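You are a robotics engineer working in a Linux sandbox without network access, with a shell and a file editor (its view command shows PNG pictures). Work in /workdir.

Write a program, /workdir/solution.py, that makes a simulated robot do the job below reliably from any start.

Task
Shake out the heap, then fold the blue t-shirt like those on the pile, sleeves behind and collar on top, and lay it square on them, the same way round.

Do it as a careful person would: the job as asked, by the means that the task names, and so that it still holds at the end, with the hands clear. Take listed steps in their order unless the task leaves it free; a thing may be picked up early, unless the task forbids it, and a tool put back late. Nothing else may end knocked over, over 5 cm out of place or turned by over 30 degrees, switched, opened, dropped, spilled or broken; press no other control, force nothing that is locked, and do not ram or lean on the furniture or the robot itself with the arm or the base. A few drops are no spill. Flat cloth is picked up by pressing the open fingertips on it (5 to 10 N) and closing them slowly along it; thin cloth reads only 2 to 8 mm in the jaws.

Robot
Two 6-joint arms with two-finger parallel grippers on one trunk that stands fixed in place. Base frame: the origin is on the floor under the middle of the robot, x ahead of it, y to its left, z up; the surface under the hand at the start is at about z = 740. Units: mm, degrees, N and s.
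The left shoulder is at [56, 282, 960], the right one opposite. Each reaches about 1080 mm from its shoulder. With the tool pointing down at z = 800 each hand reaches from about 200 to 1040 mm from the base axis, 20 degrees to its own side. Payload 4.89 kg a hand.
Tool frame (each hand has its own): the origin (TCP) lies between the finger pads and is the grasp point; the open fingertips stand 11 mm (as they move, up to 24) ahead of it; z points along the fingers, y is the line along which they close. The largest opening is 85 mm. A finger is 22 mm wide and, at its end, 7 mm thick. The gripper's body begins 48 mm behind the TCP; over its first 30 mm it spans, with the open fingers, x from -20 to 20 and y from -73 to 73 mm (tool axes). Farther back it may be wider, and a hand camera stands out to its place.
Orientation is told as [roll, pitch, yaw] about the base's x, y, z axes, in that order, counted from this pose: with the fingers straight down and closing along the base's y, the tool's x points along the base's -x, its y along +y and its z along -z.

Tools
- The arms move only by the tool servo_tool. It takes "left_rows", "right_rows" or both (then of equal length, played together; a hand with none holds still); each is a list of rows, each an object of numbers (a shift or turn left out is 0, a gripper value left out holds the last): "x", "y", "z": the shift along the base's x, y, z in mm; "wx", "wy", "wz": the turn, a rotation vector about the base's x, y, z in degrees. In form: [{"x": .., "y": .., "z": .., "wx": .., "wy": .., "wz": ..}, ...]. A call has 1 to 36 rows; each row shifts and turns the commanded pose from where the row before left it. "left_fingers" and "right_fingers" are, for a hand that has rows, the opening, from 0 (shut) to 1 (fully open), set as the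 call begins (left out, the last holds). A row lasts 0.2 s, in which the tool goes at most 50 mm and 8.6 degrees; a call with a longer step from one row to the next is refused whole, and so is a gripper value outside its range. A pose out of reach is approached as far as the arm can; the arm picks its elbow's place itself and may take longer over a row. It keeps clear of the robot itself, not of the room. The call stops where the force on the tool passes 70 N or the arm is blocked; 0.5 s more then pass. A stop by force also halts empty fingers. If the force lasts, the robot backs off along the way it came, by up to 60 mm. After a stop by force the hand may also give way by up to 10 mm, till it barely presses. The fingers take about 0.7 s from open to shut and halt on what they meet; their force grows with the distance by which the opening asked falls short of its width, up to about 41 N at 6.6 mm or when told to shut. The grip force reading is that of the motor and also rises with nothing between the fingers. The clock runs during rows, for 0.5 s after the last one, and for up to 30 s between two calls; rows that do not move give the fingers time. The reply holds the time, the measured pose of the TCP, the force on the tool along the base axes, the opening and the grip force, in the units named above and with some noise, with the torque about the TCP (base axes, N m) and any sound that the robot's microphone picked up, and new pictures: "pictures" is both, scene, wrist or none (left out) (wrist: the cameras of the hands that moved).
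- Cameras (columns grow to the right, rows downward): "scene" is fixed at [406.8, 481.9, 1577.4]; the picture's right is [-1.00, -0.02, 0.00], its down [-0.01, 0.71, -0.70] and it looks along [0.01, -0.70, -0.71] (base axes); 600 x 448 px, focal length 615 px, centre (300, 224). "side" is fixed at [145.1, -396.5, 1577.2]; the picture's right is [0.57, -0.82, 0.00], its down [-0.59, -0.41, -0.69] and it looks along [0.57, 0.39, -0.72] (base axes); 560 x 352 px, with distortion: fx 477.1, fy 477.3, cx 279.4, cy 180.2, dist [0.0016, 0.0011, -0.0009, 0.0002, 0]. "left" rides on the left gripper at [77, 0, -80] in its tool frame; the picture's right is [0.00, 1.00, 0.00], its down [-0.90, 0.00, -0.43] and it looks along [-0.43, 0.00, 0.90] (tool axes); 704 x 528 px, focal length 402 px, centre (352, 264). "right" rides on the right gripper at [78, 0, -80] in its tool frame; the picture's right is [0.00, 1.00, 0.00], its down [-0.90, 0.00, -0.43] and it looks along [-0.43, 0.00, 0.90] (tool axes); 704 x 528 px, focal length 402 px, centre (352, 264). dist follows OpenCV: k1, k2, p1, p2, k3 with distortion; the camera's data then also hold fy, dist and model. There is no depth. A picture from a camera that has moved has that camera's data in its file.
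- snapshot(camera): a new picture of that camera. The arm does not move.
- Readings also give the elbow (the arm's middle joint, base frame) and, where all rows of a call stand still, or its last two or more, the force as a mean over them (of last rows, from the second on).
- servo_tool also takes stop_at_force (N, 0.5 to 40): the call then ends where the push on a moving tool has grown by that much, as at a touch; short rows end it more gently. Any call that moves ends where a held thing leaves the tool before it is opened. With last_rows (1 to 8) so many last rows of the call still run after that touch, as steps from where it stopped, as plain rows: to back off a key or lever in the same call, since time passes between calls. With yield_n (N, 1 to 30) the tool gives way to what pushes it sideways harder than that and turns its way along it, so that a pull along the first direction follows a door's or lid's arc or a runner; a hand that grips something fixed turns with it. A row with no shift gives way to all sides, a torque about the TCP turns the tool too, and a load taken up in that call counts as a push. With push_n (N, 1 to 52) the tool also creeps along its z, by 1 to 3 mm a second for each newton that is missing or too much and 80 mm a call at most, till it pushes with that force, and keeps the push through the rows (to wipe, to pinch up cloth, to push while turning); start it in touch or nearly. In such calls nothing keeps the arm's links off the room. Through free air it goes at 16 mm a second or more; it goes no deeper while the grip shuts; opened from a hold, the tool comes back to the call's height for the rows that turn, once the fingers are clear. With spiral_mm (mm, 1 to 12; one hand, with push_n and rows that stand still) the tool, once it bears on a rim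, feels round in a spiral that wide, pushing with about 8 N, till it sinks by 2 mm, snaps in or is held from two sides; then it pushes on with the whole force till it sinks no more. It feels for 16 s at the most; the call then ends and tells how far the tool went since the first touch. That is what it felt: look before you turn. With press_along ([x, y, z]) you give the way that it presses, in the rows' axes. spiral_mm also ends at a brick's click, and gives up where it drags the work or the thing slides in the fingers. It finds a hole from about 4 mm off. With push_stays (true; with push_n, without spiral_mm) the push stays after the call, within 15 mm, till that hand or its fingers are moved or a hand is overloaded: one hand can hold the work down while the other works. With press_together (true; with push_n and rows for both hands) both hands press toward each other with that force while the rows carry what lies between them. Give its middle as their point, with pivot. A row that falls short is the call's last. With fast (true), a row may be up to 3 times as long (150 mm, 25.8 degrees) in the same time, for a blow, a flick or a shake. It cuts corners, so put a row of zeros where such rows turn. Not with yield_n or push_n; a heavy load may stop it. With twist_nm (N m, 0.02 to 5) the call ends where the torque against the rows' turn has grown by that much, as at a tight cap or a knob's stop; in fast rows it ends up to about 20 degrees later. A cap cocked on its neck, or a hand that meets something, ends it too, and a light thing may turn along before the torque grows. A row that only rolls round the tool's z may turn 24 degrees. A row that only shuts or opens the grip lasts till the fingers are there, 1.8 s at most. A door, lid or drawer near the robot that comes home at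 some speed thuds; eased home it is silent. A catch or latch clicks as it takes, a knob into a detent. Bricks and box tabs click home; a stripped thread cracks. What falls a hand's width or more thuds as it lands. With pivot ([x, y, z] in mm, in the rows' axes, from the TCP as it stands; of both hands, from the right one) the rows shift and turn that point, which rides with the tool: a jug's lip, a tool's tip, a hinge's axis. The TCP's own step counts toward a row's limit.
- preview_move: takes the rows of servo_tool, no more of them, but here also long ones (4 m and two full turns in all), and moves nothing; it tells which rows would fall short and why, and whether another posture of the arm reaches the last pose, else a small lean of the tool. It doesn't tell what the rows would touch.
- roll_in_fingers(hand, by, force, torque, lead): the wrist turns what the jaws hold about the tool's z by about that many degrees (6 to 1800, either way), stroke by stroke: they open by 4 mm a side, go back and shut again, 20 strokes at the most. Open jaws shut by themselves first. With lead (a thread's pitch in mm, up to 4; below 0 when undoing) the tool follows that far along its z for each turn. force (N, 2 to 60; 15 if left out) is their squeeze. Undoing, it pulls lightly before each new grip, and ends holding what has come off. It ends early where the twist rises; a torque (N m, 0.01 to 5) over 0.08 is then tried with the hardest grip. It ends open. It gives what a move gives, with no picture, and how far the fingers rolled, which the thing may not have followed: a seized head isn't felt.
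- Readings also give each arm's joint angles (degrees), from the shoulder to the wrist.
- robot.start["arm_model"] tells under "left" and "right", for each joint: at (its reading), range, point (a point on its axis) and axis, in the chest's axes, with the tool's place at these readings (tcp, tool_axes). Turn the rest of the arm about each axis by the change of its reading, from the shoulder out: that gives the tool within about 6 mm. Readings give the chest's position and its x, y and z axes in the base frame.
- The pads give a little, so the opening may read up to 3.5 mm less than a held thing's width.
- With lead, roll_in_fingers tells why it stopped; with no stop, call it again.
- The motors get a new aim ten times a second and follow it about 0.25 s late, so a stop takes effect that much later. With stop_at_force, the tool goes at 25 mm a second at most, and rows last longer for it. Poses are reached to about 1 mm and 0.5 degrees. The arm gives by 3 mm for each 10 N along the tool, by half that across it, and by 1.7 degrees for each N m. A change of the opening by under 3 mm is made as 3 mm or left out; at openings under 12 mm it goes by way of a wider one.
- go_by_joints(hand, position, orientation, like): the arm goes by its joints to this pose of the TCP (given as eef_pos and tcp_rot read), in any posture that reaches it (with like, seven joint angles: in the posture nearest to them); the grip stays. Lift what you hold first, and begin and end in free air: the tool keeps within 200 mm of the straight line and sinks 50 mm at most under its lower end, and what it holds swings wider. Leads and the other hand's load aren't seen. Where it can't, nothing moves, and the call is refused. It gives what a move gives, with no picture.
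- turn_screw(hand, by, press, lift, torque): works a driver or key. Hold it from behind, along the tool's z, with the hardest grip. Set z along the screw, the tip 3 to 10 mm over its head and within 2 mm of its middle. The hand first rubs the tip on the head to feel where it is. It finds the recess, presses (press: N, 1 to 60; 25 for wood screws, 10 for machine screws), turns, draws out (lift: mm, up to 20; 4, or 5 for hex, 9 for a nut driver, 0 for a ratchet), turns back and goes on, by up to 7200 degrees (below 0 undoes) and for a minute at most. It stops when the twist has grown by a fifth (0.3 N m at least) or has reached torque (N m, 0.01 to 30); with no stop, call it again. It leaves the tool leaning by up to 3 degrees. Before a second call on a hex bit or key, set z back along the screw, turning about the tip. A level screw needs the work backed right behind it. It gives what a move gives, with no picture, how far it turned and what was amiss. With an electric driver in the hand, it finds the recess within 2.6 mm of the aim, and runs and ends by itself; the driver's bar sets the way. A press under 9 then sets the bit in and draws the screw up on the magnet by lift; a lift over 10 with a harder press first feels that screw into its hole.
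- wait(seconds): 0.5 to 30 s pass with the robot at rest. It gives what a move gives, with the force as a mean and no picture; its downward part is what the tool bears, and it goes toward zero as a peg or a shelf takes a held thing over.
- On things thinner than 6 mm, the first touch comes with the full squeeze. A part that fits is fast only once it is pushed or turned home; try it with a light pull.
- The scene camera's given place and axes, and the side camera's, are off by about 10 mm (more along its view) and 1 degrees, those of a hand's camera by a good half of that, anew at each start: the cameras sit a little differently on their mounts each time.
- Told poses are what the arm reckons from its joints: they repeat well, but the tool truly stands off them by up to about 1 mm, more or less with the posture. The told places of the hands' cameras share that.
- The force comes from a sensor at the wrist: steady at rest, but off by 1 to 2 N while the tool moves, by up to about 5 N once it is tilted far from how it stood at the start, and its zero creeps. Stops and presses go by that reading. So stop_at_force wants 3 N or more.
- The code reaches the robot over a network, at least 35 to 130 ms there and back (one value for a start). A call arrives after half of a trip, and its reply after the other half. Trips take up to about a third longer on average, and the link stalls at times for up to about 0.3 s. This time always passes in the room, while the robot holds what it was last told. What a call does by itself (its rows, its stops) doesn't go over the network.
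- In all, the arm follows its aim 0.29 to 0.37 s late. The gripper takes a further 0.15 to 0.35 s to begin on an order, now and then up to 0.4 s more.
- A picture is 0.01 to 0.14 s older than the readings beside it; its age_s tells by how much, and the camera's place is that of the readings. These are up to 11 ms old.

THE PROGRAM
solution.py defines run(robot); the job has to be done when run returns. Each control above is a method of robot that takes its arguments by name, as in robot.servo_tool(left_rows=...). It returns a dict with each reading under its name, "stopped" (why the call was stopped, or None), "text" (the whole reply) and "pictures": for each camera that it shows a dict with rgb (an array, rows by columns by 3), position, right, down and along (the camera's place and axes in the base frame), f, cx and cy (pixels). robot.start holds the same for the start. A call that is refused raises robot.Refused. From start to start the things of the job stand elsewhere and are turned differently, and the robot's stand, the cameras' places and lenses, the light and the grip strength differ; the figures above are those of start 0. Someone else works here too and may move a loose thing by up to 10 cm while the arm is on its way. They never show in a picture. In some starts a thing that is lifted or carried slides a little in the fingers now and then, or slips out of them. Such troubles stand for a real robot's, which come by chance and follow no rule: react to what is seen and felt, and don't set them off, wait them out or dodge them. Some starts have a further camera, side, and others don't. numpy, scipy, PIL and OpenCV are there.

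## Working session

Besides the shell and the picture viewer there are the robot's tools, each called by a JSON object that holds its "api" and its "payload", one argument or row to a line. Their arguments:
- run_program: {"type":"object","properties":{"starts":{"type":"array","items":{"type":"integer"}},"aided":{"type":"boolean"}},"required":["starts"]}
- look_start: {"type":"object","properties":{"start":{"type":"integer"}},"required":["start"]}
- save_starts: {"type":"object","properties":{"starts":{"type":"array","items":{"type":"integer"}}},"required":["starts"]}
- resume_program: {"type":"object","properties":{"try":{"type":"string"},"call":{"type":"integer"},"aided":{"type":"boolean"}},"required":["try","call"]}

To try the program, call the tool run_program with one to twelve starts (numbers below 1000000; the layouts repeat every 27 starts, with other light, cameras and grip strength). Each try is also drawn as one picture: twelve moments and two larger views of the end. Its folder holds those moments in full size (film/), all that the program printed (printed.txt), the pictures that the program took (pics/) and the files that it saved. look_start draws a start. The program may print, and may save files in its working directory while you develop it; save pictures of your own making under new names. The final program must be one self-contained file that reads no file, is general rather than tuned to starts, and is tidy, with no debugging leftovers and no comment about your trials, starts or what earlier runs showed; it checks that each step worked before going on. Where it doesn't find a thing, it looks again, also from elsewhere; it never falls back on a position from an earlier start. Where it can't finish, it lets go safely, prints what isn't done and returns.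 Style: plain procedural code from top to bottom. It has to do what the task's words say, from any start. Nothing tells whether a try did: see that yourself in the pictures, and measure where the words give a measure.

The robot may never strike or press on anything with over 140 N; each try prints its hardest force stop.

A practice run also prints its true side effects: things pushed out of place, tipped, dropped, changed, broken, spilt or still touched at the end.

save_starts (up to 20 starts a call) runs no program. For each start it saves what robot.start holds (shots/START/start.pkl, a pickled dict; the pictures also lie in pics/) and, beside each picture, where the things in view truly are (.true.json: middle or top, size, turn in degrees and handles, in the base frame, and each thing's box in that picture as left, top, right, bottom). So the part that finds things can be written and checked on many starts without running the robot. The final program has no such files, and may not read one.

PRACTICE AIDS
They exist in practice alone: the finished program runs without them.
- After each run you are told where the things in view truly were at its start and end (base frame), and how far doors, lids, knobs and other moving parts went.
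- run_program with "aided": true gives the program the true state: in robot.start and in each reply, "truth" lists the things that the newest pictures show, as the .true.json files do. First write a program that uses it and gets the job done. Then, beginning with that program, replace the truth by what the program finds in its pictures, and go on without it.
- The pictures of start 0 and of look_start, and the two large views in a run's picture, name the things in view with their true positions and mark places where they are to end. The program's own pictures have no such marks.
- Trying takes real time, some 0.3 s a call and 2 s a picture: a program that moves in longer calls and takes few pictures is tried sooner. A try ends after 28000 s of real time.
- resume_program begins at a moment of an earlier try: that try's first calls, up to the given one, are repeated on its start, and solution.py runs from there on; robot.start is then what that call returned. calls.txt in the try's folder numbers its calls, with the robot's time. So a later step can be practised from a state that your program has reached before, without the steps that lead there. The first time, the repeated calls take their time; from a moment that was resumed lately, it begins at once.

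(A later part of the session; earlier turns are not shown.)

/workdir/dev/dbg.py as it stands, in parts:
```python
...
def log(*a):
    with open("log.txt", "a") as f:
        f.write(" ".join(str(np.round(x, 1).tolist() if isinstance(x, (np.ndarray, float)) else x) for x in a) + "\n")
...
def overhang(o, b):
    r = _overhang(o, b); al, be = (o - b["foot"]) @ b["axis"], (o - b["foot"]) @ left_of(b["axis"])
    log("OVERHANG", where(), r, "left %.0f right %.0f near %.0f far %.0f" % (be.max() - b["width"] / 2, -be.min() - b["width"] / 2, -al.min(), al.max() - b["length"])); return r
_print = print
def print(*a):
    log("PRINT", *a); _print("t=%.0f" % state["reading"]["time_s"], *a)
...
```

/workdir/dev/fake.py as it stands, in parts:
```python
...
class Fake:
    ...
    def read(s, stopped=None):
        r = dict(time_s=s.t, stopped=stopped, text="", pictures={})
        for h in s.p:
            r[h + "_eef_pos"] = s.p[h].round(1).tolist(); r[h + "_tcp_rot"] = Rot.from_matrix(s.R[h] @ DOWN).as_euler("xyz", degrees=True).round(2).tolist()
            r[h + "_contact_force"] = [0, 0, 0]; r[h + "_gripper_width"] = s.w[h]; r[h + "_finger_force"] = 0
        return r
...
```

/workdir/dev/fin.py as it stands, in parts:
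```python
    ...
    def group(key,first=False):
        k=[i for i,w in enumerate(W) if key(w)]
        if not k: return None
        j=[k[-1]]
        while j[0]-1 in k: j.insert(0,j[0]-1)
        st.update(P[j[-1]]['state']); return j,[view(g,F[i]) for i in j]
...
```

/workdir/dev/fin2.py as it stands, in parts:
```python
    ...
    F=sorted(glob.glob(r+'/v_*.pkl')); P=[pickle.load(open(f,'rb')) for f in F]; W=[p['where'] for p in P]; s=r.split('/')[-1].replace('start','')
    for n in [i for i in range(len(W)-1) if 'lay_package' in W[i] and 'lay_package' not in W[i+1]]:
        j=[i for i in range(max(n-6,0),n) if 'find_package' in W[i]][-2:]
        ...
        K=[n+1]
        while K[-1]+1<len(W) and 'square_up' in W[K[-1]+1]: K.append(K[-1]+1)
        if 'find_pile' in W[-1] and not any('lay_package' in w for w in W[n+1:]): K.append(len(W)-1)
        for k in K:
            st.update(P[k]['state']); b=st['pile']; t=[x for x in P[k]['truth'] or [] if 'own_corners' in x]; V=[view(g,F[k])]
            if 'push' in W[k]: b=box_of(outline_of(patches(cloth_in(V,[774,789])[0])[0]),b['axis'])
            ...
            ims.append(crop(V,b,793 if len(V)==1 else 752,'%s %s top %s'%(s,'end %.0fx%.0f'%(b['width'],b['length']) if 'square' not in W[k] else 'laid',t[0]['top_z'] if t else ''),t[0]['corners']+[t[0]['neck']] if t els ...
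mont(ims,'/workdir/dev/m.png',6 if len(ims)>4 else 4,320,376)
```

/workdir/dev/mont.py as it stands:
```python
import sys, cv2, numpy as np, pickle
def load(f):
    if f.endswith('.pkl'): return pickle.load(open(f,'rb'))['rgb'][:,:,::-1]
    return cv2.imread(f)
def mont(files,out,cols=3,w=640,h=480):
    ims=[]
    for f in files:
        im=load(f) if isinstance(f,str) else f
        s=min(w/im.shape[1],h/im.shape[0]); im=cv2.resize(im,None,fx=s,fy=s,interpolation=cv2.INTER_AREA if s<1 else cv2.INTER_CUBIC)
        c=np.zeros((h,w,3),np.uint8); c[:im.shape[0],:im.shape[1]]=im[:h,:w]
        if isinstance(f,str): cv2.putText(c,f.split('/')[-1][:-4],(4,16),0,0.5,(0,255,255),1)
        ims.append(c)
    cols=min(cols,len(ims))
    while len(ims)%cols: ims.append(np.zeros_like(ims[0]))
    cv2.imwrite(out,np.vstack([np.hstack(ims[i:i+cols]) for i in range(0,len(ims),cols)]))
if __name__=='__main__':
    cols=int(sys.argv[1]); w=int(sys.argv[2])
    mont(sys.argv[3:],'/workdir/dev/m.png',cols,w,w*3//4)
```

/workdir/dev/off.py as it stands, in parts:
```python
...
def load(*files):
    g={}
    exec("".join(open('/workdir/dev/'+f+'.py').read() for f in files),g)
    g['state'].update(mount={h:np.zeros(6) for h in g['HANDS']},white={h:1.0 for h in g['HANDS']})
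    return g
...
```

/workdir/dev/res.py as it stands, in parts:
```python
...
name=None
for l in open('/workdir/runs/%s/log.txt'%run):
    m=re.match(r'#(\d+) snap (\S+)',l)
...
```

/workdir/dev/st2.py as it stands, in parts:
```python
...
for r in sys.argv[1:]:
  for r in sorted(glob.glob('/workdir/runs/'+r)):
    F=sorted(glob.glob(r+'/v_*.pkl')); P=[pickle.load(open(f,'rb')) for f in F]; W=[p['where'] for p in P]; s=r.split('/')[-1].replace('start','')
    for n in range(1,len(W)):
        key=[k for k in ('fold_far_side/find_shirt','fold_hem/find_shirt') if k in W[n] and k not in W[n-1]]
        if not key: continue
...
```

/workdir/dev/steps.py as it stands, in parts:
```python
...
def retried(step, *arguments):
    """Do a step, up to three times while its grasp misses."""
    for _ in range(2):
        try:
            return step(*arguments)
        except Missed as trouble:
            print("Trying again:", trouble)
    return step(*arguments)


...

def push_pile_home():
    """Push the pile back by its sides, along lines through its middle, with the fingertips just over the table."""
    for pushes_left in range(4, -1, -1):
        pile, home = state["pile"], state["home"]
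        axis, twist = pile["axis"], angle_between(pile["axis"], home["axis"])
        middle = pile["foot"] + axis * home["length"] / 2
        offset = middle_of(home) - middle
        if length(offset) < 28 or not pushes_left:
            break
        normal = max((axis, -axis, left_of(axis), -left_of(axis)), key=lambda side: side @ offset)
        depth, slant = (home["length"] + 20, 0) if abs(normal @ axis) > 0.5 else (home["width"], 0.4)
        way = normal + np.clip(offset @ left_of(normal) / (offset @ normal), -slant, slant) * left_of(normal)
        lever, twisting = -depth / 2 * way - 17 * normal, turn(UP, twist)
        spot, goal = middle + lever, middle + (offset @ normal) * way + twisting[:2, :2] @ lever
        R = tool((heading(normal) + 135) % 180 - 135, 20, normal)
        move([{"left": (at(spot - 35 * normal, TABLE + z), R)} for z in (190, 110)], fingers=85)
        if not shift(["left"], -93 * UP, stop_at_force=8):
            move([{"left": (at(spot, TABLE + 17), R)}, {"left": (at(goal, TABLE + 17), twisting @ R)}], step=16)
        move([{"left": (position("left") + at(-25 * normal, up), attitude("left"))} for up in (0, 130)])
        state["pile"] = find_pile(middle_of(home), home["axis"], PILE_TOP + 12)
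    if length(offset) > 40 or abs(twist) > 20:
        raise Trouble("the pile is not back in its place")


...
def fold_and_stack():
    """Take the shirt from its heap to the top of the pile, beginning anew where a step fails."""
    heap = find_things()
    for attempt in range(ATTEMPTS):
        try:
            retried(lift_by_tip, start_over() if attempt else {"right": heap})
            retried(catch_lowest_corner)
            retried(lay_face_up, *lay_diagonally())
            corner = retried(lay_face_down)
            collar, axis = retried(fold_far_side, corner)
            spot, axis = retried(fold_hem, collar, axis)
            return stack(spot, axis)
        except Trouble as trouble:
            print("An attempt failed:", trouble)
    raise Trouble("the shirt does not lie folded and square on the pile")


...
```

```bash
cd /workdir/dev; cat > sm.py <<'EOF'
"""sm.py RUNS: one line for each lay"""
import sys,glob,re
for r in sys.argv[1:]:
  for r in sorted(glob.glob('/workdir/runs/'+r)):
    L=open(r+'/log.txt').read().split('\n'); out=[r.split('/')[-1].replace('start','')]; first=None
    w=lambda i:'/'.join(re.search(r' w (\S+)',L[i+k]).group(1) for k in (1,2))
    for i,l in enumerate(L):
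        m=re.match(r'BOX (\S+) foot \[(.*?)\] mid \[(.*?)\] axis (\S+) w (\d+) l (\d+)',l)
        if m:
            mid=[float(x) for x in m.group(3).split(',')]
            if 'find_things' in l: first=mid,float(m.group(4)); out.append('pile %sx%s'%m.group(5,6))
            if 'fold_hem' in l: out.append('strip %sx%s'%m.group(5,6))
            if 'lay_package' in l: out.append('pkg %sx%s'%m.group(5,6))
            if 'square_up' in l: out.append('laid %sx%s'%m.group(5,6))
            if 'push_pile' in l: out.append('(%.0f %.0f %.0f)'%(mid[0]-first[0][0],mid[1]-first[0][1],float(m.group(4))-first[1]))
        if re.match(r'#\d+ \S*(lay_face_down|fold_hem|hang_package)/pinch/(pinch/)?shift',l): out.append('w'+w(i))
        if l.startswith('OVERHANG') and 'square_up' in l: out.append(l[l.index('left'):].replace('left ','L').replace('right ','R').replace('near ','N').replace('far ','F'))
        if l.startswith('PRINT'): out.append('['+l[6:].replace('Trying again','again').replace('An attempt failed','FAIL')[:40]+']')
    print(*out)
EOF
python3 sm.py '043*'; python3 st2.py '043*'; python3 - <<'EOF'
s=open('fin2.py').read()
s=s.replace("        for k in K:\n","        for k in K[:1]+K[1:][-1:]:\n").replace("6 if len(ims)>4 else 4,320,376","6 if len(ims)<25 else 9,*((320,376) if len(ims)<25 else (222,261))")
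open('fin2.py','w').write(s)
EOF
python3 fin2.py '043_start[34]*'; cp m.png m2.png; python3 fin2.py '043_start[5678]*'
```

```text
043_31 pile 270x351 w3.5/4.5 strip 254x679 w4.8/5.6 pkg 271x336 w8.3/8.3 laid 270x362 laid 271x363 laid 270x361 L29 R-7 N25 F-6 [FAIL: the shirt does not lie square on t] [Not done: the shirt does not lie folded ] (-20 7 4)
043_33 pile 271x352 w3.8/3.5 strip 260x683 w4.5/3.8 pkg 272x338 w7.0/9.6 laid 271x355 L13 R-1 N8 F-1 (13 10 2)
043_39 pile 269x350 w3.2/4.1 strip 262x680 w4.4/4.8 pkg 273x336 w7.1/8.8 laid 268x352 L10 R-1 N5 F1 (-35 8 2) (-9 16 2)
043_42 pile 269x348 w3.8/3.8 strip 255x678 w6.3/2.4 [again: a pinch caught too little cloth] strip 259x668 w4.5/2.4 [again: a pinch caught too little cloth] strip 257x670 w5.6/3.1 pkg 262x339 w7.7/8.4 laid 269x347 L11 R3 N8 F-5 (-4 12 3)
043_45 pile 271x351 w3.6/4.0 strip 241x682 w5.6/4.0 pkg 256x337 w8.0/8.0 laid 276x353 laid 276x352 L17 R11 N2 F1 (0 13 4)
043_46 pile 270x349 w3.3/3.9 strip 259x683 w4.5/3.9 pkg 267x340 w7.5/8.1 laid 265x356 L3 R4 N11 F-1 (41 -1 1) (-11 7 1)
043_48 pile 268x348 w4.1/4.3 strip 266x671 w4.3/4.9 pkg 268x337 w4.1/9.9 laid 274x348 laid 274x349 laid 275x347 L28 R-8 N13 F-2 [FAIL: the shirt does not lie square on t] [Not done: the shirt does not lie folded ] (6 9 4)
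043_52 pile 267x347 w3.5/4.4 strip 251x671 w3.5/4.0 pkg 259x333 w6.8/7.7 laid 267x348 L2 R7 N6 F-0 (-7 3 3)
043_61 pile 271x350 w3.6/3.9 strip 250x684 w3.6/85.1 pkg 252x353 w6.7/8.1 pkg 262x356 w7.6/8.1 laid 283x367 L21 R13 N4 F19 (21 14 2)
043_62 pile 271x350 w3.6/4.0 strip 253x682 w4.0/3.6 pkg 272x342 w6.8/8.8 laid 268x353 L8 R1 N16 F-3 (1 -16 -0)
043_71 pile 271x353 w5.2/3.6 strip 256x686 w3.6/85.2 pkg 253x351 w7.2/7.6 laid 268x364 L13 R-1 N4 F13 (-19 6 3)
043_80 pile 271x352 w3.5/3.5 strip 257x686 w3.1/85.0 pkg 260x358 w9.4/9.0 laid 277x363 laid 277x364 L9 R13 N5 F10 (9 11 3)

043_31  miss 2.2 collar 127 ang -3.0 hem beside 366 below 662/695 sleeve 490 | strip 254 x 679 over 15 collar   8 ang -1.7
043_33  miss 2.6 collar 129 ang -4.5 hem beside 370 below 670/695 sleeve 493 | strip 260 x 683 over  9 collar   4 ang -1.3
043_39  miss 2.4 collar 126 ang -3.1 hem beside 362 below 665/695 sleeve 486 | strip 262 x 680 over 11 collar   2 ang -2.4
043_42  miss 1.1 collar 133 ang -2.1 hem beside 369 below 662/688 sleeve 491 | strip 255 x 678 over  9 collar   7 ang -2.2 | strip 259 x 668 over 11 collar   3 ang -3.0 | strip 257 x 670 over 10 collar   1 ang -3.9
043_45  miss 2.0 collar 125 ang -4.9 hem beside 378 below 651/697 sleeve 492 | strip 241 x 682 over 14 collar  20 ang -2.2
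043_46  miss 2.6 collar 124 ang -4.6 hem beside 376 below 656/696 sleeve 495 | strip 259 x 683 over 14 collar  -1 ang -3.4
043_48  miss 0.9 collar 132 ang -1.7 hem beside 338 below 671/678 sleeve 488 | strip 266 x 671 over  6 collar   7 ang -1.0
043_52  miss 3.2 collar 125 ang -2.5 hem beside 357 below 658/682 sleeve 495 | strip 251 x 671 over  9 collar   7 ang -1.4
043_61  miss 3.3 collar 116 ang -3.9 hem beside 377 below 655/704 sleeve 498 | strip 250 x 684 over 20 collar  -7 ang -3.8
043_62  miss 2.8 collar 127 ang -5.1 hem beside 372 below 659/690 sleeve 501 | strip 253 x 682 over 10 collar   5 ang -3.7
043_71  miss 1.5 collar 120 ang -4.6 hem beside 385 below 659/703 sleeve 498 | strip 256 x 686 over 16 collar  -2 ang -3.7
043_80  miss 2.6 collar 130 ang -5.2 hem beside 383 below 667/702 sleeve 506 | strip 257 x 686 over 14 collar   4 ang -3.9
```

View /workdir/dev/m2.png

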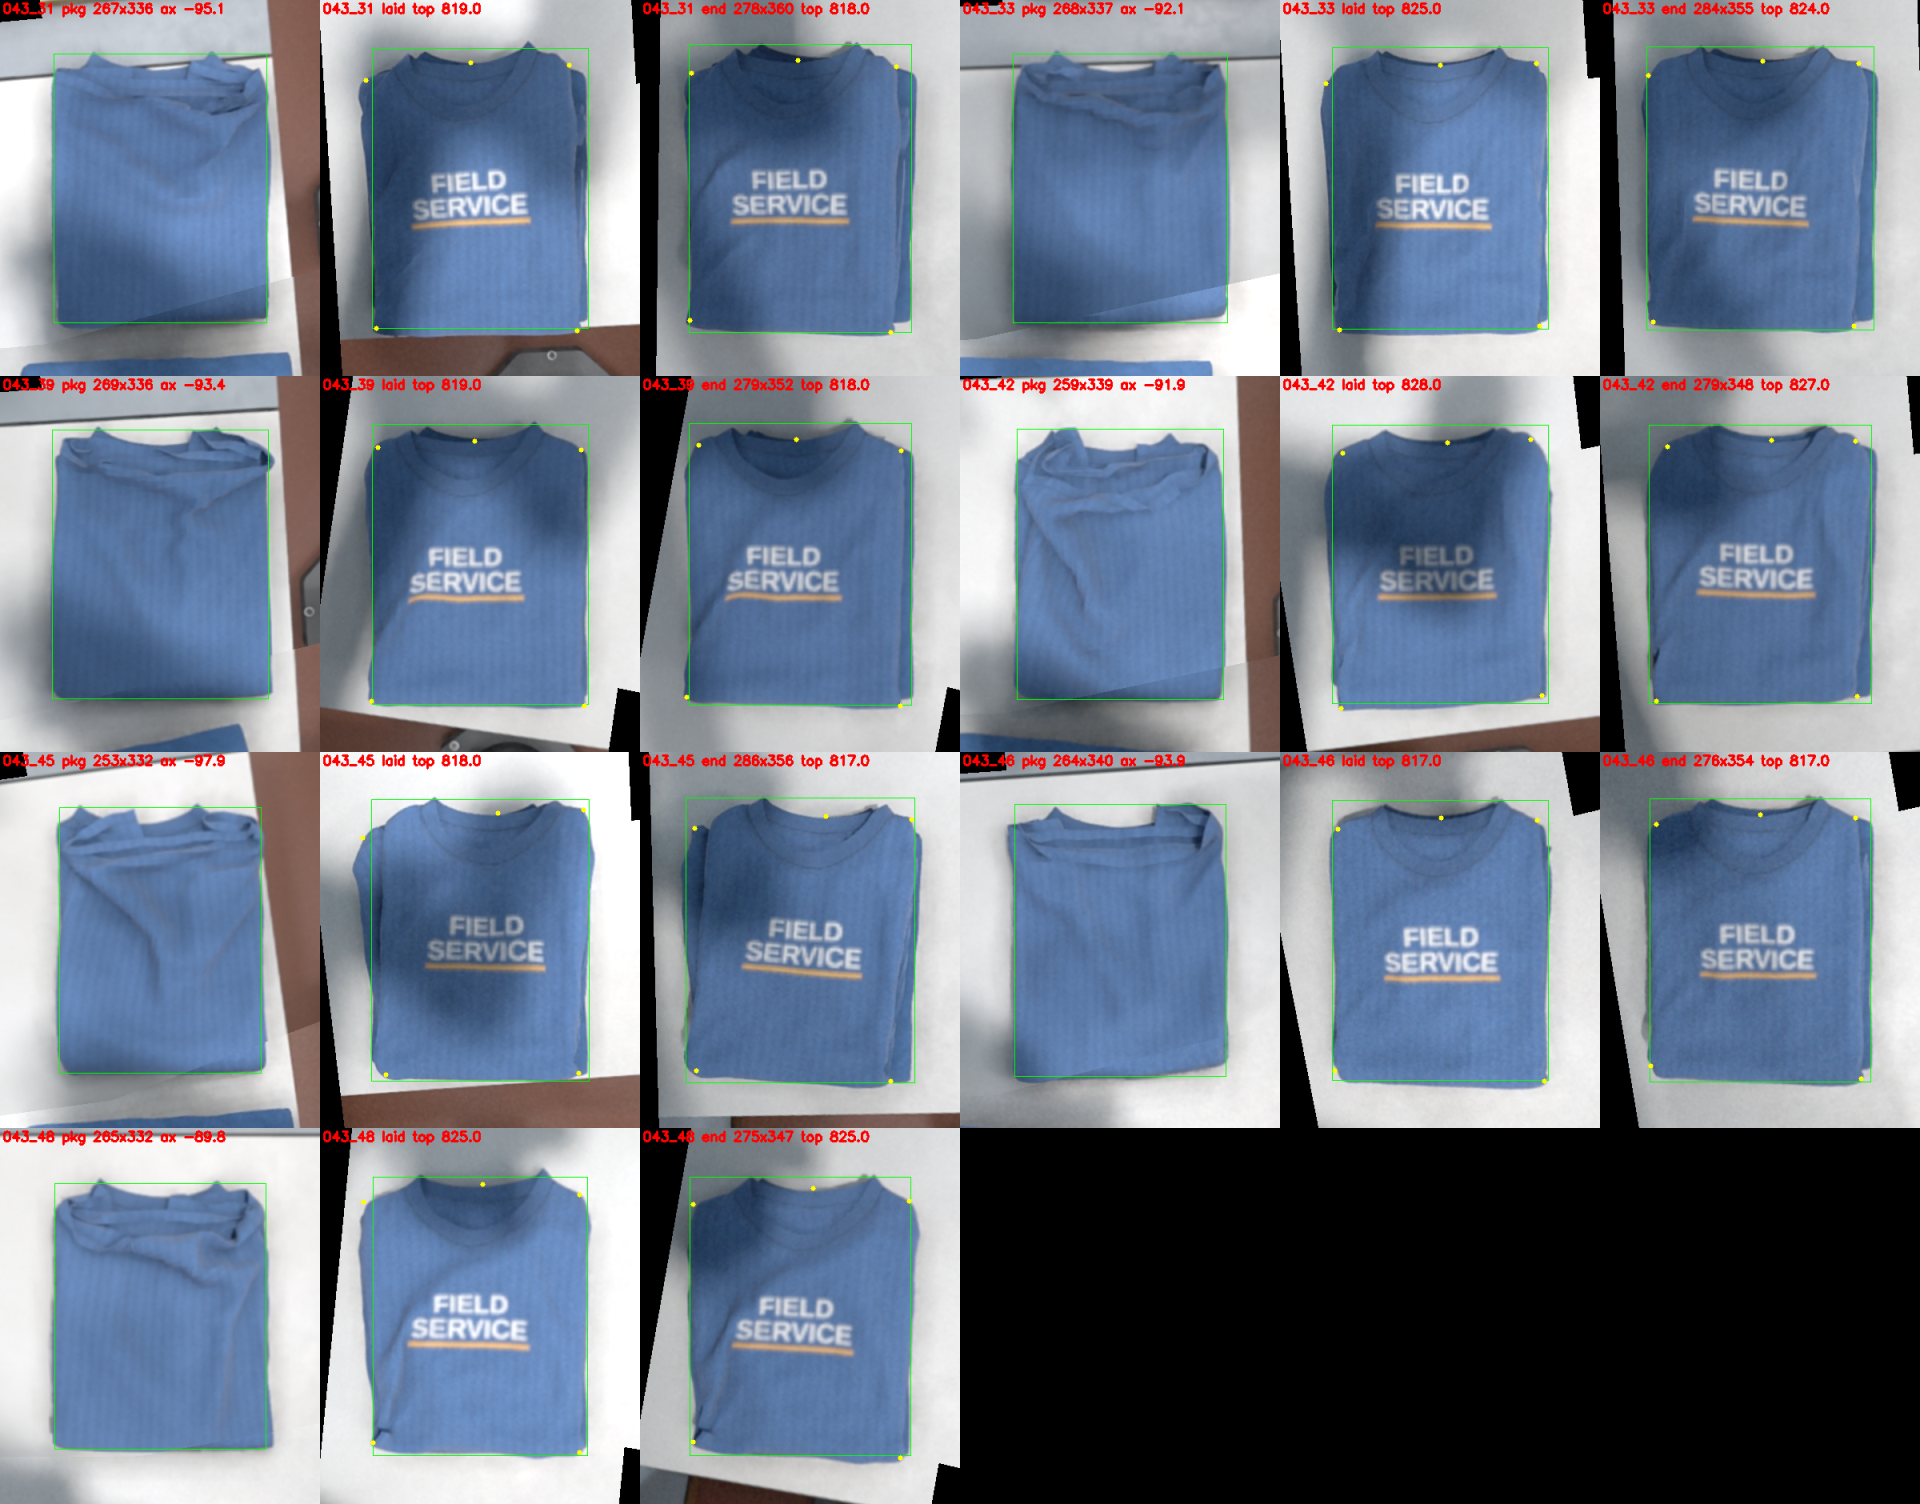

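View /workdir/dev/m.png

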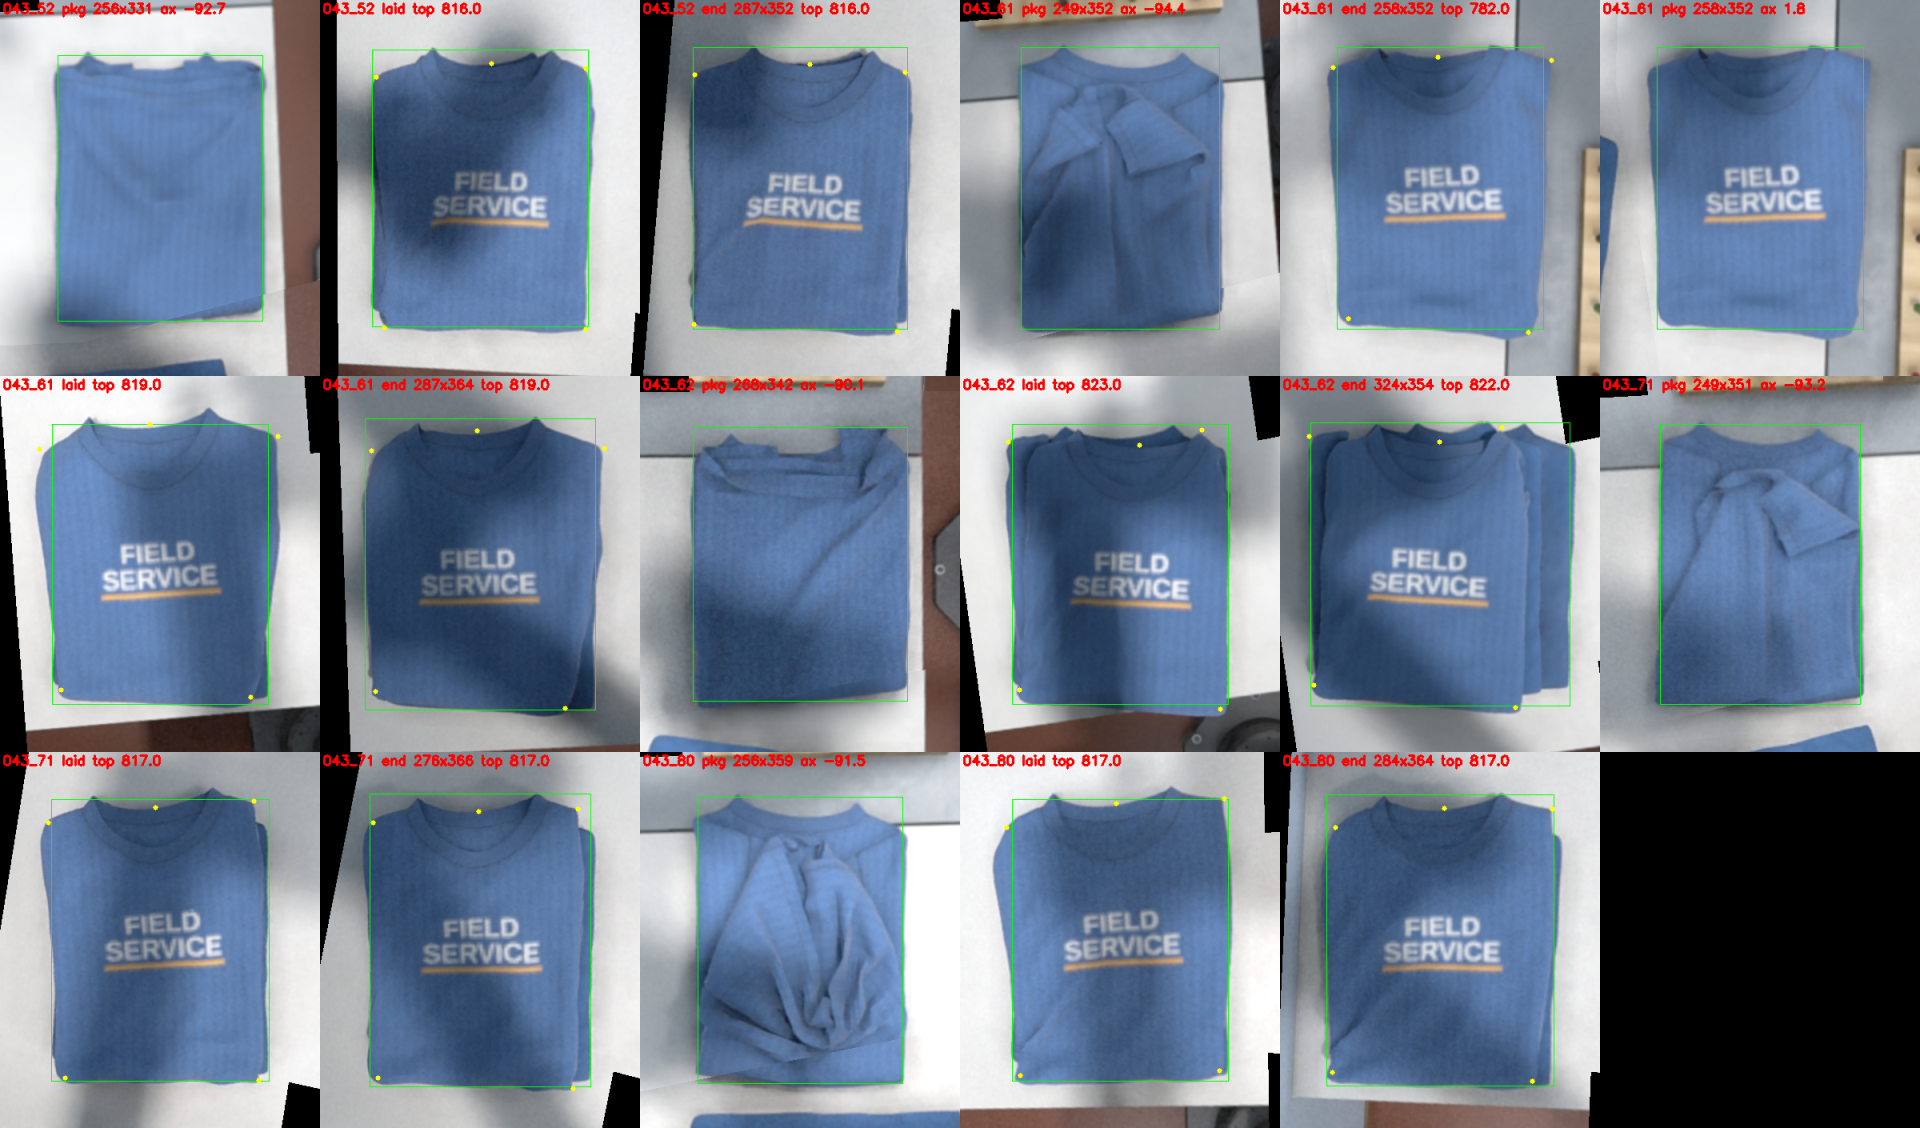

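```bash
cd /workdir/dev; for s in 62 33; do echo == $s; awk '/push_pile_home/{f=1} f' ../runs/043_start$s/log.txt | grep -v "^     right\|text" | cut -c1-150 | head -18; done; for s in 31 48; do echo == $s; awk '/square_up/{f=1} /push_pile/{f=0} f' ../runs/043_start$s/log.txt | grep -v "^     right\|text" | sed 's/fold_and_stack\///' | cut -c1-150; done; python3 - <<'EOF'
from off import *
ims=[]
for s in (33,62,31,48):
    r='/workdir/runs/043_start%d/'%s
    F=sorted(glob.glob(r+'v_*.pkl')); P=[pickle.load(open(f,'rb')) for f in F]
    k=[p for p in P if 'square_up' in p['where'] or 'push_pile' in p['where']]
    k=(k+k[-1:]*2)[:3] if s in (31,48) else [[p for p in P if 'draw_pile' in p['where']][-1]]+k[:2]
    for p in k:
        ims.append(np.clip((p['rgb'][:400,100:604,::-1]/255.)**0.7*255,0,255).astype(np.uint8)); print(s,p['where'][-30:],np.round(p['position']),[(t['name'],t.get('centre'),t.get('yaw'),t.get('size')) for t in p['truth'] if 'shirt' in t['name'] or 'pile' in t['name']])
mont(ims,'m.png',3,504,400)
EOF
```

```text
== 62
#148 tidy_up/push_pile_home t=311.5 real=2440 
     left [620.9, 151.9, 850.6] [0.0, 19.9, -98.0] F [-0.6, 0.4, 0.8] w 85.1 0.1 [20.6, 31.8, 0.0, 95.0, 122.4, 109.4, -76.6]
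#149 tidy_up/push_pile_home/shift t=316.0 real=2443 
     left [621.4, 152.3, 757.4] [0.0, 19.9, -97.9] F [-0.5, 0.9, 1.0] w 85.1 0.1 [20.5, 40.4, 0.0, 97.6, 133.4, 109.4, -76.6]
#150 tidy_up/push_pile_home t=323.7 real=2593 
     left [699.4, 646.8, 766.6] [0.1, 19.8, -98.2] F [-2.7, -10.5, 21.8] w 88.0 0.1 [-25.1, 41.8, 0.0, 98.7, 151.8, 106.4, -124.9]
#151 tidy_up/push_pile_home t=325.3 real=2604 
     left [695.2, 626.2, 886.4] [0.1, 20.1, -98.1] F [-0.8, 1.3, -0.2] w 85.1 0.0 [-23.4, 29.5, 0.0, 97.4, 137.8, 107.0, -123.2]
#152 tidy_up/push_pile_home/find_pile/look t=328.0 real=2606 
     left [723.7, 740.5, 1246.0] [-0.2, 12.1, -90.0] F [-0.6, 0.7, 0.2] w 85.1 0.0 [-32.9, 36.4, 0.0, 28.0, 70.8, 100.2, -123.4]
#153 snap v_041_left tidy_up/push_pile_home/find_pile/look [([[910.0, 887.0, 789.0], [845.0, 732.0, 789.0], [777.0, 868.0, 786.0], [739.0, 738.0, 805.
INSPECT 11 tidy_up/push_pile_home/find_pile area 111188 print 6848 views 1
BOX tidy_up/push_pile_home/find_pile foot [549.5, 809.8] mid [724.7, 784.4] axis -8.2 w 324 l 354
#154 put_down/set_fingers t=330.4 real=2610 
     left [723.9, 740.4, 1245.9] [-0.3, 12.1, -90.0] F [-0.7, 0.7, 0.3] w 50.4 0.0 [-32.8, 36.4, 0.0, 28.0, 70.8, 100.3, -123.4]
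#155 put_down/shift t=331.4 real=2610 
     left [723.8, 740.4, 1246.8] [-0.3, 12.1, -90.0] F [0.0, 0.7, 0.2] w 50.4 0.1 [-32.9, 36.5, 0.0, 27.6, 70.5, 100.3, -123.4]
#156 put_down/park t=333.9 real=2612 
== 33
#148 tidy_up/push_pile_home t=308.2 real=2388 
     left [686.0, 48.2, 849.9] [0.2, 20.1, -93.0] F [-1.3, 0.2, 0.0] w 85.1 0.2 [26.2, 45.6, 0.0, 69.4, 107.0, 108.5, -65.5]
#149 tidy_up/push_pile_home/shift t=312.6 real=2391 
     left [686.2, 48.3, 757.4] [0.2, 20.0, -93.0] F [-0.9, 0.7, 1.1] w 85.1 0.1 [26.2, 52.2, 0.0, 72.3, 116.5, 108.4, -65.6]
#150 tidy_up/push_pile_home t=320.3 real=2504 
     left [639.4, 537.9, 757.0] [-0.3, 19.9, -93.5] F [-0.5, -1.8, 2.1] w 85.1 0.0 [-17.0, 36.2, 0.0, 111.3, 154.5, 108.7, -111.6]
#151 tidy_up/push_pile_home t=321.7 real=2510 
     left [638.0, 513.0, 886.6] [-0.1, 19.9, -93.5] F [-0.9, -0.3, 0.6] w 85.1 0.1 [-14.5, 21.7, 0.0, 108.1, 136.1, 109.0, -109.0]
#152 tidy_up/push_pile_home/find_pile/look t=324.4 real=2512 
     left [628.6, 634.7, 1245.9] [-0.1, 11.9, -90.0] F [-0.4, 0.2, 0.6] w 85.1 0.0 [-29.2, 13.4, 0.0, 62.0, 81.1, 100.5, -119.7]
#153 snap v_041_left tidy_up/push_pile_home/find_pile/look [([[793.0, 759.0, 784.0], [768.0, 636.0, 793.0], [682.0, 753.0, 796.0], [689.0, 650.0, 805.
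INSPECT 11 tidy_up/push_pile_home/find_pile area 98032 print 6240 views 1
BOX tidy_up/push_pile_home/find_pile foot [464.9, 707.7] mid [642.2, 702.6] axis -1.6 w 284 l 355
#154 put_down/set_fingers t=326.8 real=2515 
     left [628.8, 634.6, 1245.6] [-0.1, 12.0, -90.0] F [-0.6, 0.6, 0.0] w 50.6 0.0 [-29.2, 13.4, 0.0, 62.0, 81.2, 100.5, -119.7]
#155 put_down/shift t=327.6 real=2516 
     left [628.8, 634.5, 1246.9] [-0.1, 12.0, -90.0] F [-0.9, 0.4, 0.1] w 50.6 0.0 [-29.2, 13.4, 0.0, 61.8, 81.0, 100.5, -119.7]
#156 put_down/park t=329.7 real=2517 
== 31
#140 stack/square_up/find_pile/look t=291.9 real=2485 
     left [683.7, 127.8, 1247.1] [1.4, 11.5, -89.3] F [0.2, -0.5, -0.1] w 85.1 0.0 [17.9, 35.4, 0.0, 27.0, 60.0, 101.3, -71.3]
#141 snap v_040_left stack/square_up/find_pile/look [([[837.0, 237.0, 784.0], [805.0, 118.0, 783.0], [739.0, 236.0, 799.0], [737.0, 132.0, 802.0]], [8
INSPECT 10 stack/square_up/find_pile area 94460 print 6656 views 1
BOX stack/square_up/find_pile foot [512.8, 190.3] mid [693.8, 186.7] axis -1.1 w 270 l 362
#142 stack/square_up t=296.4 real=2491 
     left [821.0, 369.6, 782.1] [-0.3, 0.0, -92.8] F [0.0, -0.3, 0.1] w 50.4 0.0 [-6.3, 49.3, 0.0, 73.5, 122.5, 90.0, -99.1]
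#143 stack/square_up t=300.3 real=2509 
     left [817.8, 340.6, 928.9] [0.2, -0.3, -93.1] F [0.5, -0.2, -0.1] w 50.4 0.2 [-4.2, 40.2, 0.0, 66.7, 107.0, 89.7, -97.4]
#144 stack/square_up/find_pile/look t=303.6 real=2511 
     left [684.9, 127.9, 1246.8] [1.5, 11.5, -89.9] F [0.2, -1.1, 0.6] w 85.1 0.0 [17.9, 35.3, 0.0, 27.3, 60.4, 101.4, -72.0]
#145 snap v_041_left stack/square_up/find_pile/look [([[835.0, 219.0, 784.0], [797.0, 102.0, 783.0], [737.0, 223.0, 799.0], [730.0, 119.0, 802.0]], [8
INSPECT 11 stack/square_up/find_pile area 94940 print 6828 views 1
BOX stack/square_up/find_pile foot [508.6, 190.8] mid [689.5, 176.2] axis -4.6 w 271 l 363
#146 stack/square_up t=307.6 real=2516 
     left [799.9, -15.2, 781.9] [-0.3, 0.2, -92.7] F [-0.1, -0.1, 0.7] w 50.4 0.1 [21.5, 63.1, 0.0, 46.0, 108.8, 90.1, -71.2]
#147 stack/square_up t=311.5 real=2530 
     left [801.8, 12.5, 928.7] [0.2, -0.1, -92.7] F [0.1, 0.2, 0.1] w 50.4 0.0 [19.7, 54.2, 0.0, 41.5, 95.9, 89.9, -73.1]
#148 stack/square_up/find_pile/look t=314.2 real=2532 
     left [683.6, 127.9, 1247.1] [1.3, 11.4, -90.1] F [-0.1, -0.4, 0.4] w 85.1 0.0 [17.9, 35.2, 0.0, 27.4, 60.3, 101.3, -72.1]
#149 snap v_042_left stack/square_up/find_pile/look [([[823.0, 252.0, 784.0], [795.0, 132.0, 783.0], [726.0, 248.0, 799.0], [727.0, 144.0, 802.0]], [8
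INSPECT 12 stack/square_up/find_pile area 95284 print 6616 views 1
BOX stack/square_up/find_pile foot [501.0, 194.3] mid [681.7, 197.3] axis 1.0 w 270 l 361
OVERHANG stack/square_up 29.3 left 29 right -7 near 25 far -6
PRINT An attempt failed: the shirt does not lie square on the pile
PRINT Not done: the shirt does not lie folded and square on the pile
#150 tidy_up/put_down/set_fingers t=316.5 real=2539 
     left [683.7, 127.7, 1246.6] [1.2, 11.4, -90.1] F [0.7, -0.1, 0.7] w 50.4 0.0 [17.9, 35.3, 0.0, 27.3, 60.2, 101.3, -72.1]
#151 tidy_up/put_down/shift t=317.4 real=2542 
     left [683.8, 127.7, 1247.5] [1.2, 11.5, -90.1] F [0.7, -0.4, 0.5] w 50.4 0.1 [17.9, 35.4, 0.0, 26.9, 59.9, 101.3, -72.1]
#152 tidy_up/put_down/park t=321.1 real=2545 
     left [419.6, 575.8, 1280.4] [-0.1, -0.5, -44.8] F [0.1, 0.3, -0.2] w 85.1 0.1 [-43.7, -12.9, 0.0, 80.7, 67.7, 89.5, -88.6]
#153 tidy_up/put_down/set_fingers t=322.9 real=2546 
     left [420.1, 575.5, 1280.2] [-0.1, -0.2, -44.8] F [0.4, -0.1, -0.7] w 85.1 0.0 [-43.5, -12.9, 0.0, 80.7, 67.8, 89.8, -88.4]
#154 tidy_up/put_down/shift t=323.8 real=2547 
     left [420.0, 575.5, 1280.2] [-0.1, -0.2, -44.8] F [0.1, -0.1, -0.7] w 85.1 0.1 [-43.5, -12.9, 0.0, 80.7, 67.8, 89.8, -88.4]
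#155 tidy_up/put_down/park t=325.3 real=2548 
     left [420.0, 575.5, 1280.2] [-0.1, -0.2, -44.8] F [0.5, 0.3, -0.5] w 85.1 0.0 [-43.5, -12.9, 0.0, 80.7, 67.8, 89.8, -88.4]
== 48
#140 stack/square_up/find_pile/look t=285.3 real=2302 
     left [604.3, 21.8, 1246.2] [-0.1, 11.9, -90.0] F [0.1, 0.8, 0.5] w 85.3 0.0 [28.5, 36.0, 0.0, 25.1, 55.2, 100.4, -61.0]
#141 snap v_040_left stack/square_up/find_pile/look [([[751.0, 191.0, 781.0], [746.0, -9.0, 787.0], [658.0, 113.0, 788.0], [683.0, 47.0, 817.0]], [769
INSPECT 10 stack/square_up/find_pile area 92924 print 7256 views 1
BOX stack/square_up/find_pile foot [435.8, 65.7] mid [608.4, 88.1] axis 7.4 w 274 l 348
#142 stack/square_up t=290.1 real=2307 
     left [670.3, 280.1, 783.0] [-0.2, 0.1, -84.7] F [0.6, -0.8, 0.5] w 49.9 0.0 [0.6, 34.8, 0.0, 101.7, 136.2, 90.1, -84.1]
#143 stack/square_up t=294.1 real=2329 
     left [673.6, 251.0, 928.3] [0.1, -0.3, -84.7] F [-0.4, -0.2, 0.3] w 49.9 0.0 [3.1, 23.9, 0.0, 93.2, 117.2, 89.8, -81.5]
#144 stack/square_up/find_pile/look t=297.5 real=2332 
     left [603.8, 21.8, 1246.3] [-0.1, 12.0, -90.3] F [0.3, 0.1, 0.3] w 85.3 0.0 [28.5, 35.9, 0.0, 25.3, 55.4, 100.5, -61.2]
#145 snap v_041_left stack/square_up/find_pile/look [([[756.0, 170.0, 781.0], [740.0, -29.0, 787.0], [659.0, 98.0, 787.0], [681.0, 31.0, 817.0]], [768
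INSPECT 11 stack/square_up/find_pile area 92488 print 7280 views 1
BOX stack/square_up/find_pile foot [433.9, 65.5] mid [607.9, 76.1] axis 3.5 w 274 l 349
#146 stack/square_up t=301.7 real=2336 
     left [727.6, -103.9, 781.4] [0.0, 0.1, -84.3] F [0.9, -0.2, 0.4] w 49.9 0.0 [29.1, 61.2, 0.0, 49.9, 111.1, 90.1, -55.3]
#147 stack/square_up t=305.7 real=2353 
     left [725.2, -72.4, 929.2] [0.1, 0.0, -84.8] F [0.0, -0.7, -0.1] w 49.9 0.0 [27.2, 50.7, 0.0, 47.8, 98.6, 90.1, -57.6]
#148 stack/square_up/find_pile/look t=308.5 real=2355 
     left [604.7, 22.8, 1245.8] [-0.1, 11.6, -89.9] F [0.5, -0.3, 0.3] w 85.3 0.0 [28.3, 35.6, 0.0, 25.8, 55.7, 100.1, -61.1]
#149 snap v_042_left stack/square_up/find_pile/look [([[736.0, 204.0, 781.0], [736.0, 4.0, 787.0], [645.0, 123.0, 787.0], [672.0, 59.0, 817.0]], [756.
INSPECT 12 stack/square_up/find_pile area 92976 print 7260 views 1
BOX stack/square_up/find_pile foot [424.1, 71.8] mid [595.8, 97.7] axis 8.6 w 275 l 347
OVERHANG stack/square_up 27.6 left 28 right -8 near 13 far -2
PRINT An attempt failed: the shirt does not lie square on the pile
PRINT Not done: the shirt does not lie folded and square on the pile
#150 tidy_up/put_down/set_fingers t=311.1 real=2359 
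     left [604.7, 22.6, 1245.5] [-0.2, 11.7, -90.0] F [0.5, 0.3, -0.2] w 49.9 0.1 [28.3, 35.7, 0.0, 25.6, 55.6, 100.2, -61.1]
#151 tidy_up/put_down/shift t=312.1 real=2360 
     left [604.5, 22.6, 1246.5] [-0.2, 11.7, -90.0] F [-0.2, 0.1, 0.1] w 49.9 0.1 [28.3, 35.9, 0.0, 25.2, 55.4, 100.2, -61.1]
#152 tidy_up/put_down/park t=314.7 real=2361 
     left [419.9, 298.8, 1279.9] [0.1, 0.2, -45.2] F [-0.1, -0.4, 0.5] w 85.3 0.0 [-1.9, -14.4, 0.0, 81.8, 67.3, 90.2, -47.1]
#153 tidy_up/put_down/set_fingers t=316.3 real=2362 
     left [419.9, 298.7, 1280.0] [0.1, 0.4, -45.3] F [0.4, -0.5, 0.8] w 85.3 0.1 [-1.8, -14.3, 0.0, 81.7, 67.2, 90.4, -47.0]
#154 tidy_up/put_down/shift t=317.3 real=2363 
     left [419.8, 298.8, 1280.0] [0.1, 0.4, -45.3] F [-0.2, -0.3, 0.6] w 85.3 0.2 [-1.8, -14.3, 0.0, 81.7, 67.2, 90.4, -47.0]
#155 tidy_up/put_down/park t=319.0 real=2364 
     left [419.8, 298.8, 1280.0] [0.1, 0.4, -45.3] F [0.2, -0.3, 0.6] w 85.3 0.1 [-1.8, -14.3, 0.0, 81.7, 67.2, 90.4, -47.0]
33 stack/draw_pile/find_pile/look [ 674.  233. 1339.] [('blue t-shirt', [601.0, -101.0, 753.0], None, None)]
33 stack/square_up/find_pile/look [ 676.  238. 1339.] [('blue t-shirt', [655.0, 239.0, 793.0], None, None)]
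33 /push_pile_home/find_pile/look [ 630.  694. 1339.] [('blue t-shirt', [627.0, 706.0, 793.0], None, None)]
62 stack/draw_pile/find_pile/look [ 643.  335. 1340.] [('blue t-shirt', [608.0, -17.0, 753.0], None, None)]
62 stack/square_up/find_pile/look [ 648.  337. 1340.] [('blue t-shirt', [628.0, 334.0, 793.0], None, None)]
62 /push_pile_home/find_pile/look [ 724.  800. 1340.] [('blue t-shirt', [711.0, 810.0, 793.0], None, None)]
31 stack/square_up/find_pile/look [ 682.  187. 1340.] [('blue t-shirt', [676.0, 189.0, 793.0], None, None)]
31 stack/square_up/find_pile/look [ 683.  187. 1340.] [('blue t-shirt', [671.0, 179.0, 793.0], None, None)]
31 stack/square_up/find_pile/look [ 683.  187. 1339.] [('blue t-shirt', [664.0, 199.0, 793.0], None, None)]
48 stack/square_up/find_pile/look [ 605.   80. 1340.] [('blue t-shirt', [595.0, 78.0, 794.0], None, None)]
48 stack/square_up/find_pile/look [ 604.   79. 1340.] [('blue t-shirt', [594.0, 67.0, 794.0], None, None)]
48 stack/square_up/find_pile/look [ 605.   81. 1338.] [('blue t-shirt', [583.0, 88.0, 794.0], None, None)]
```

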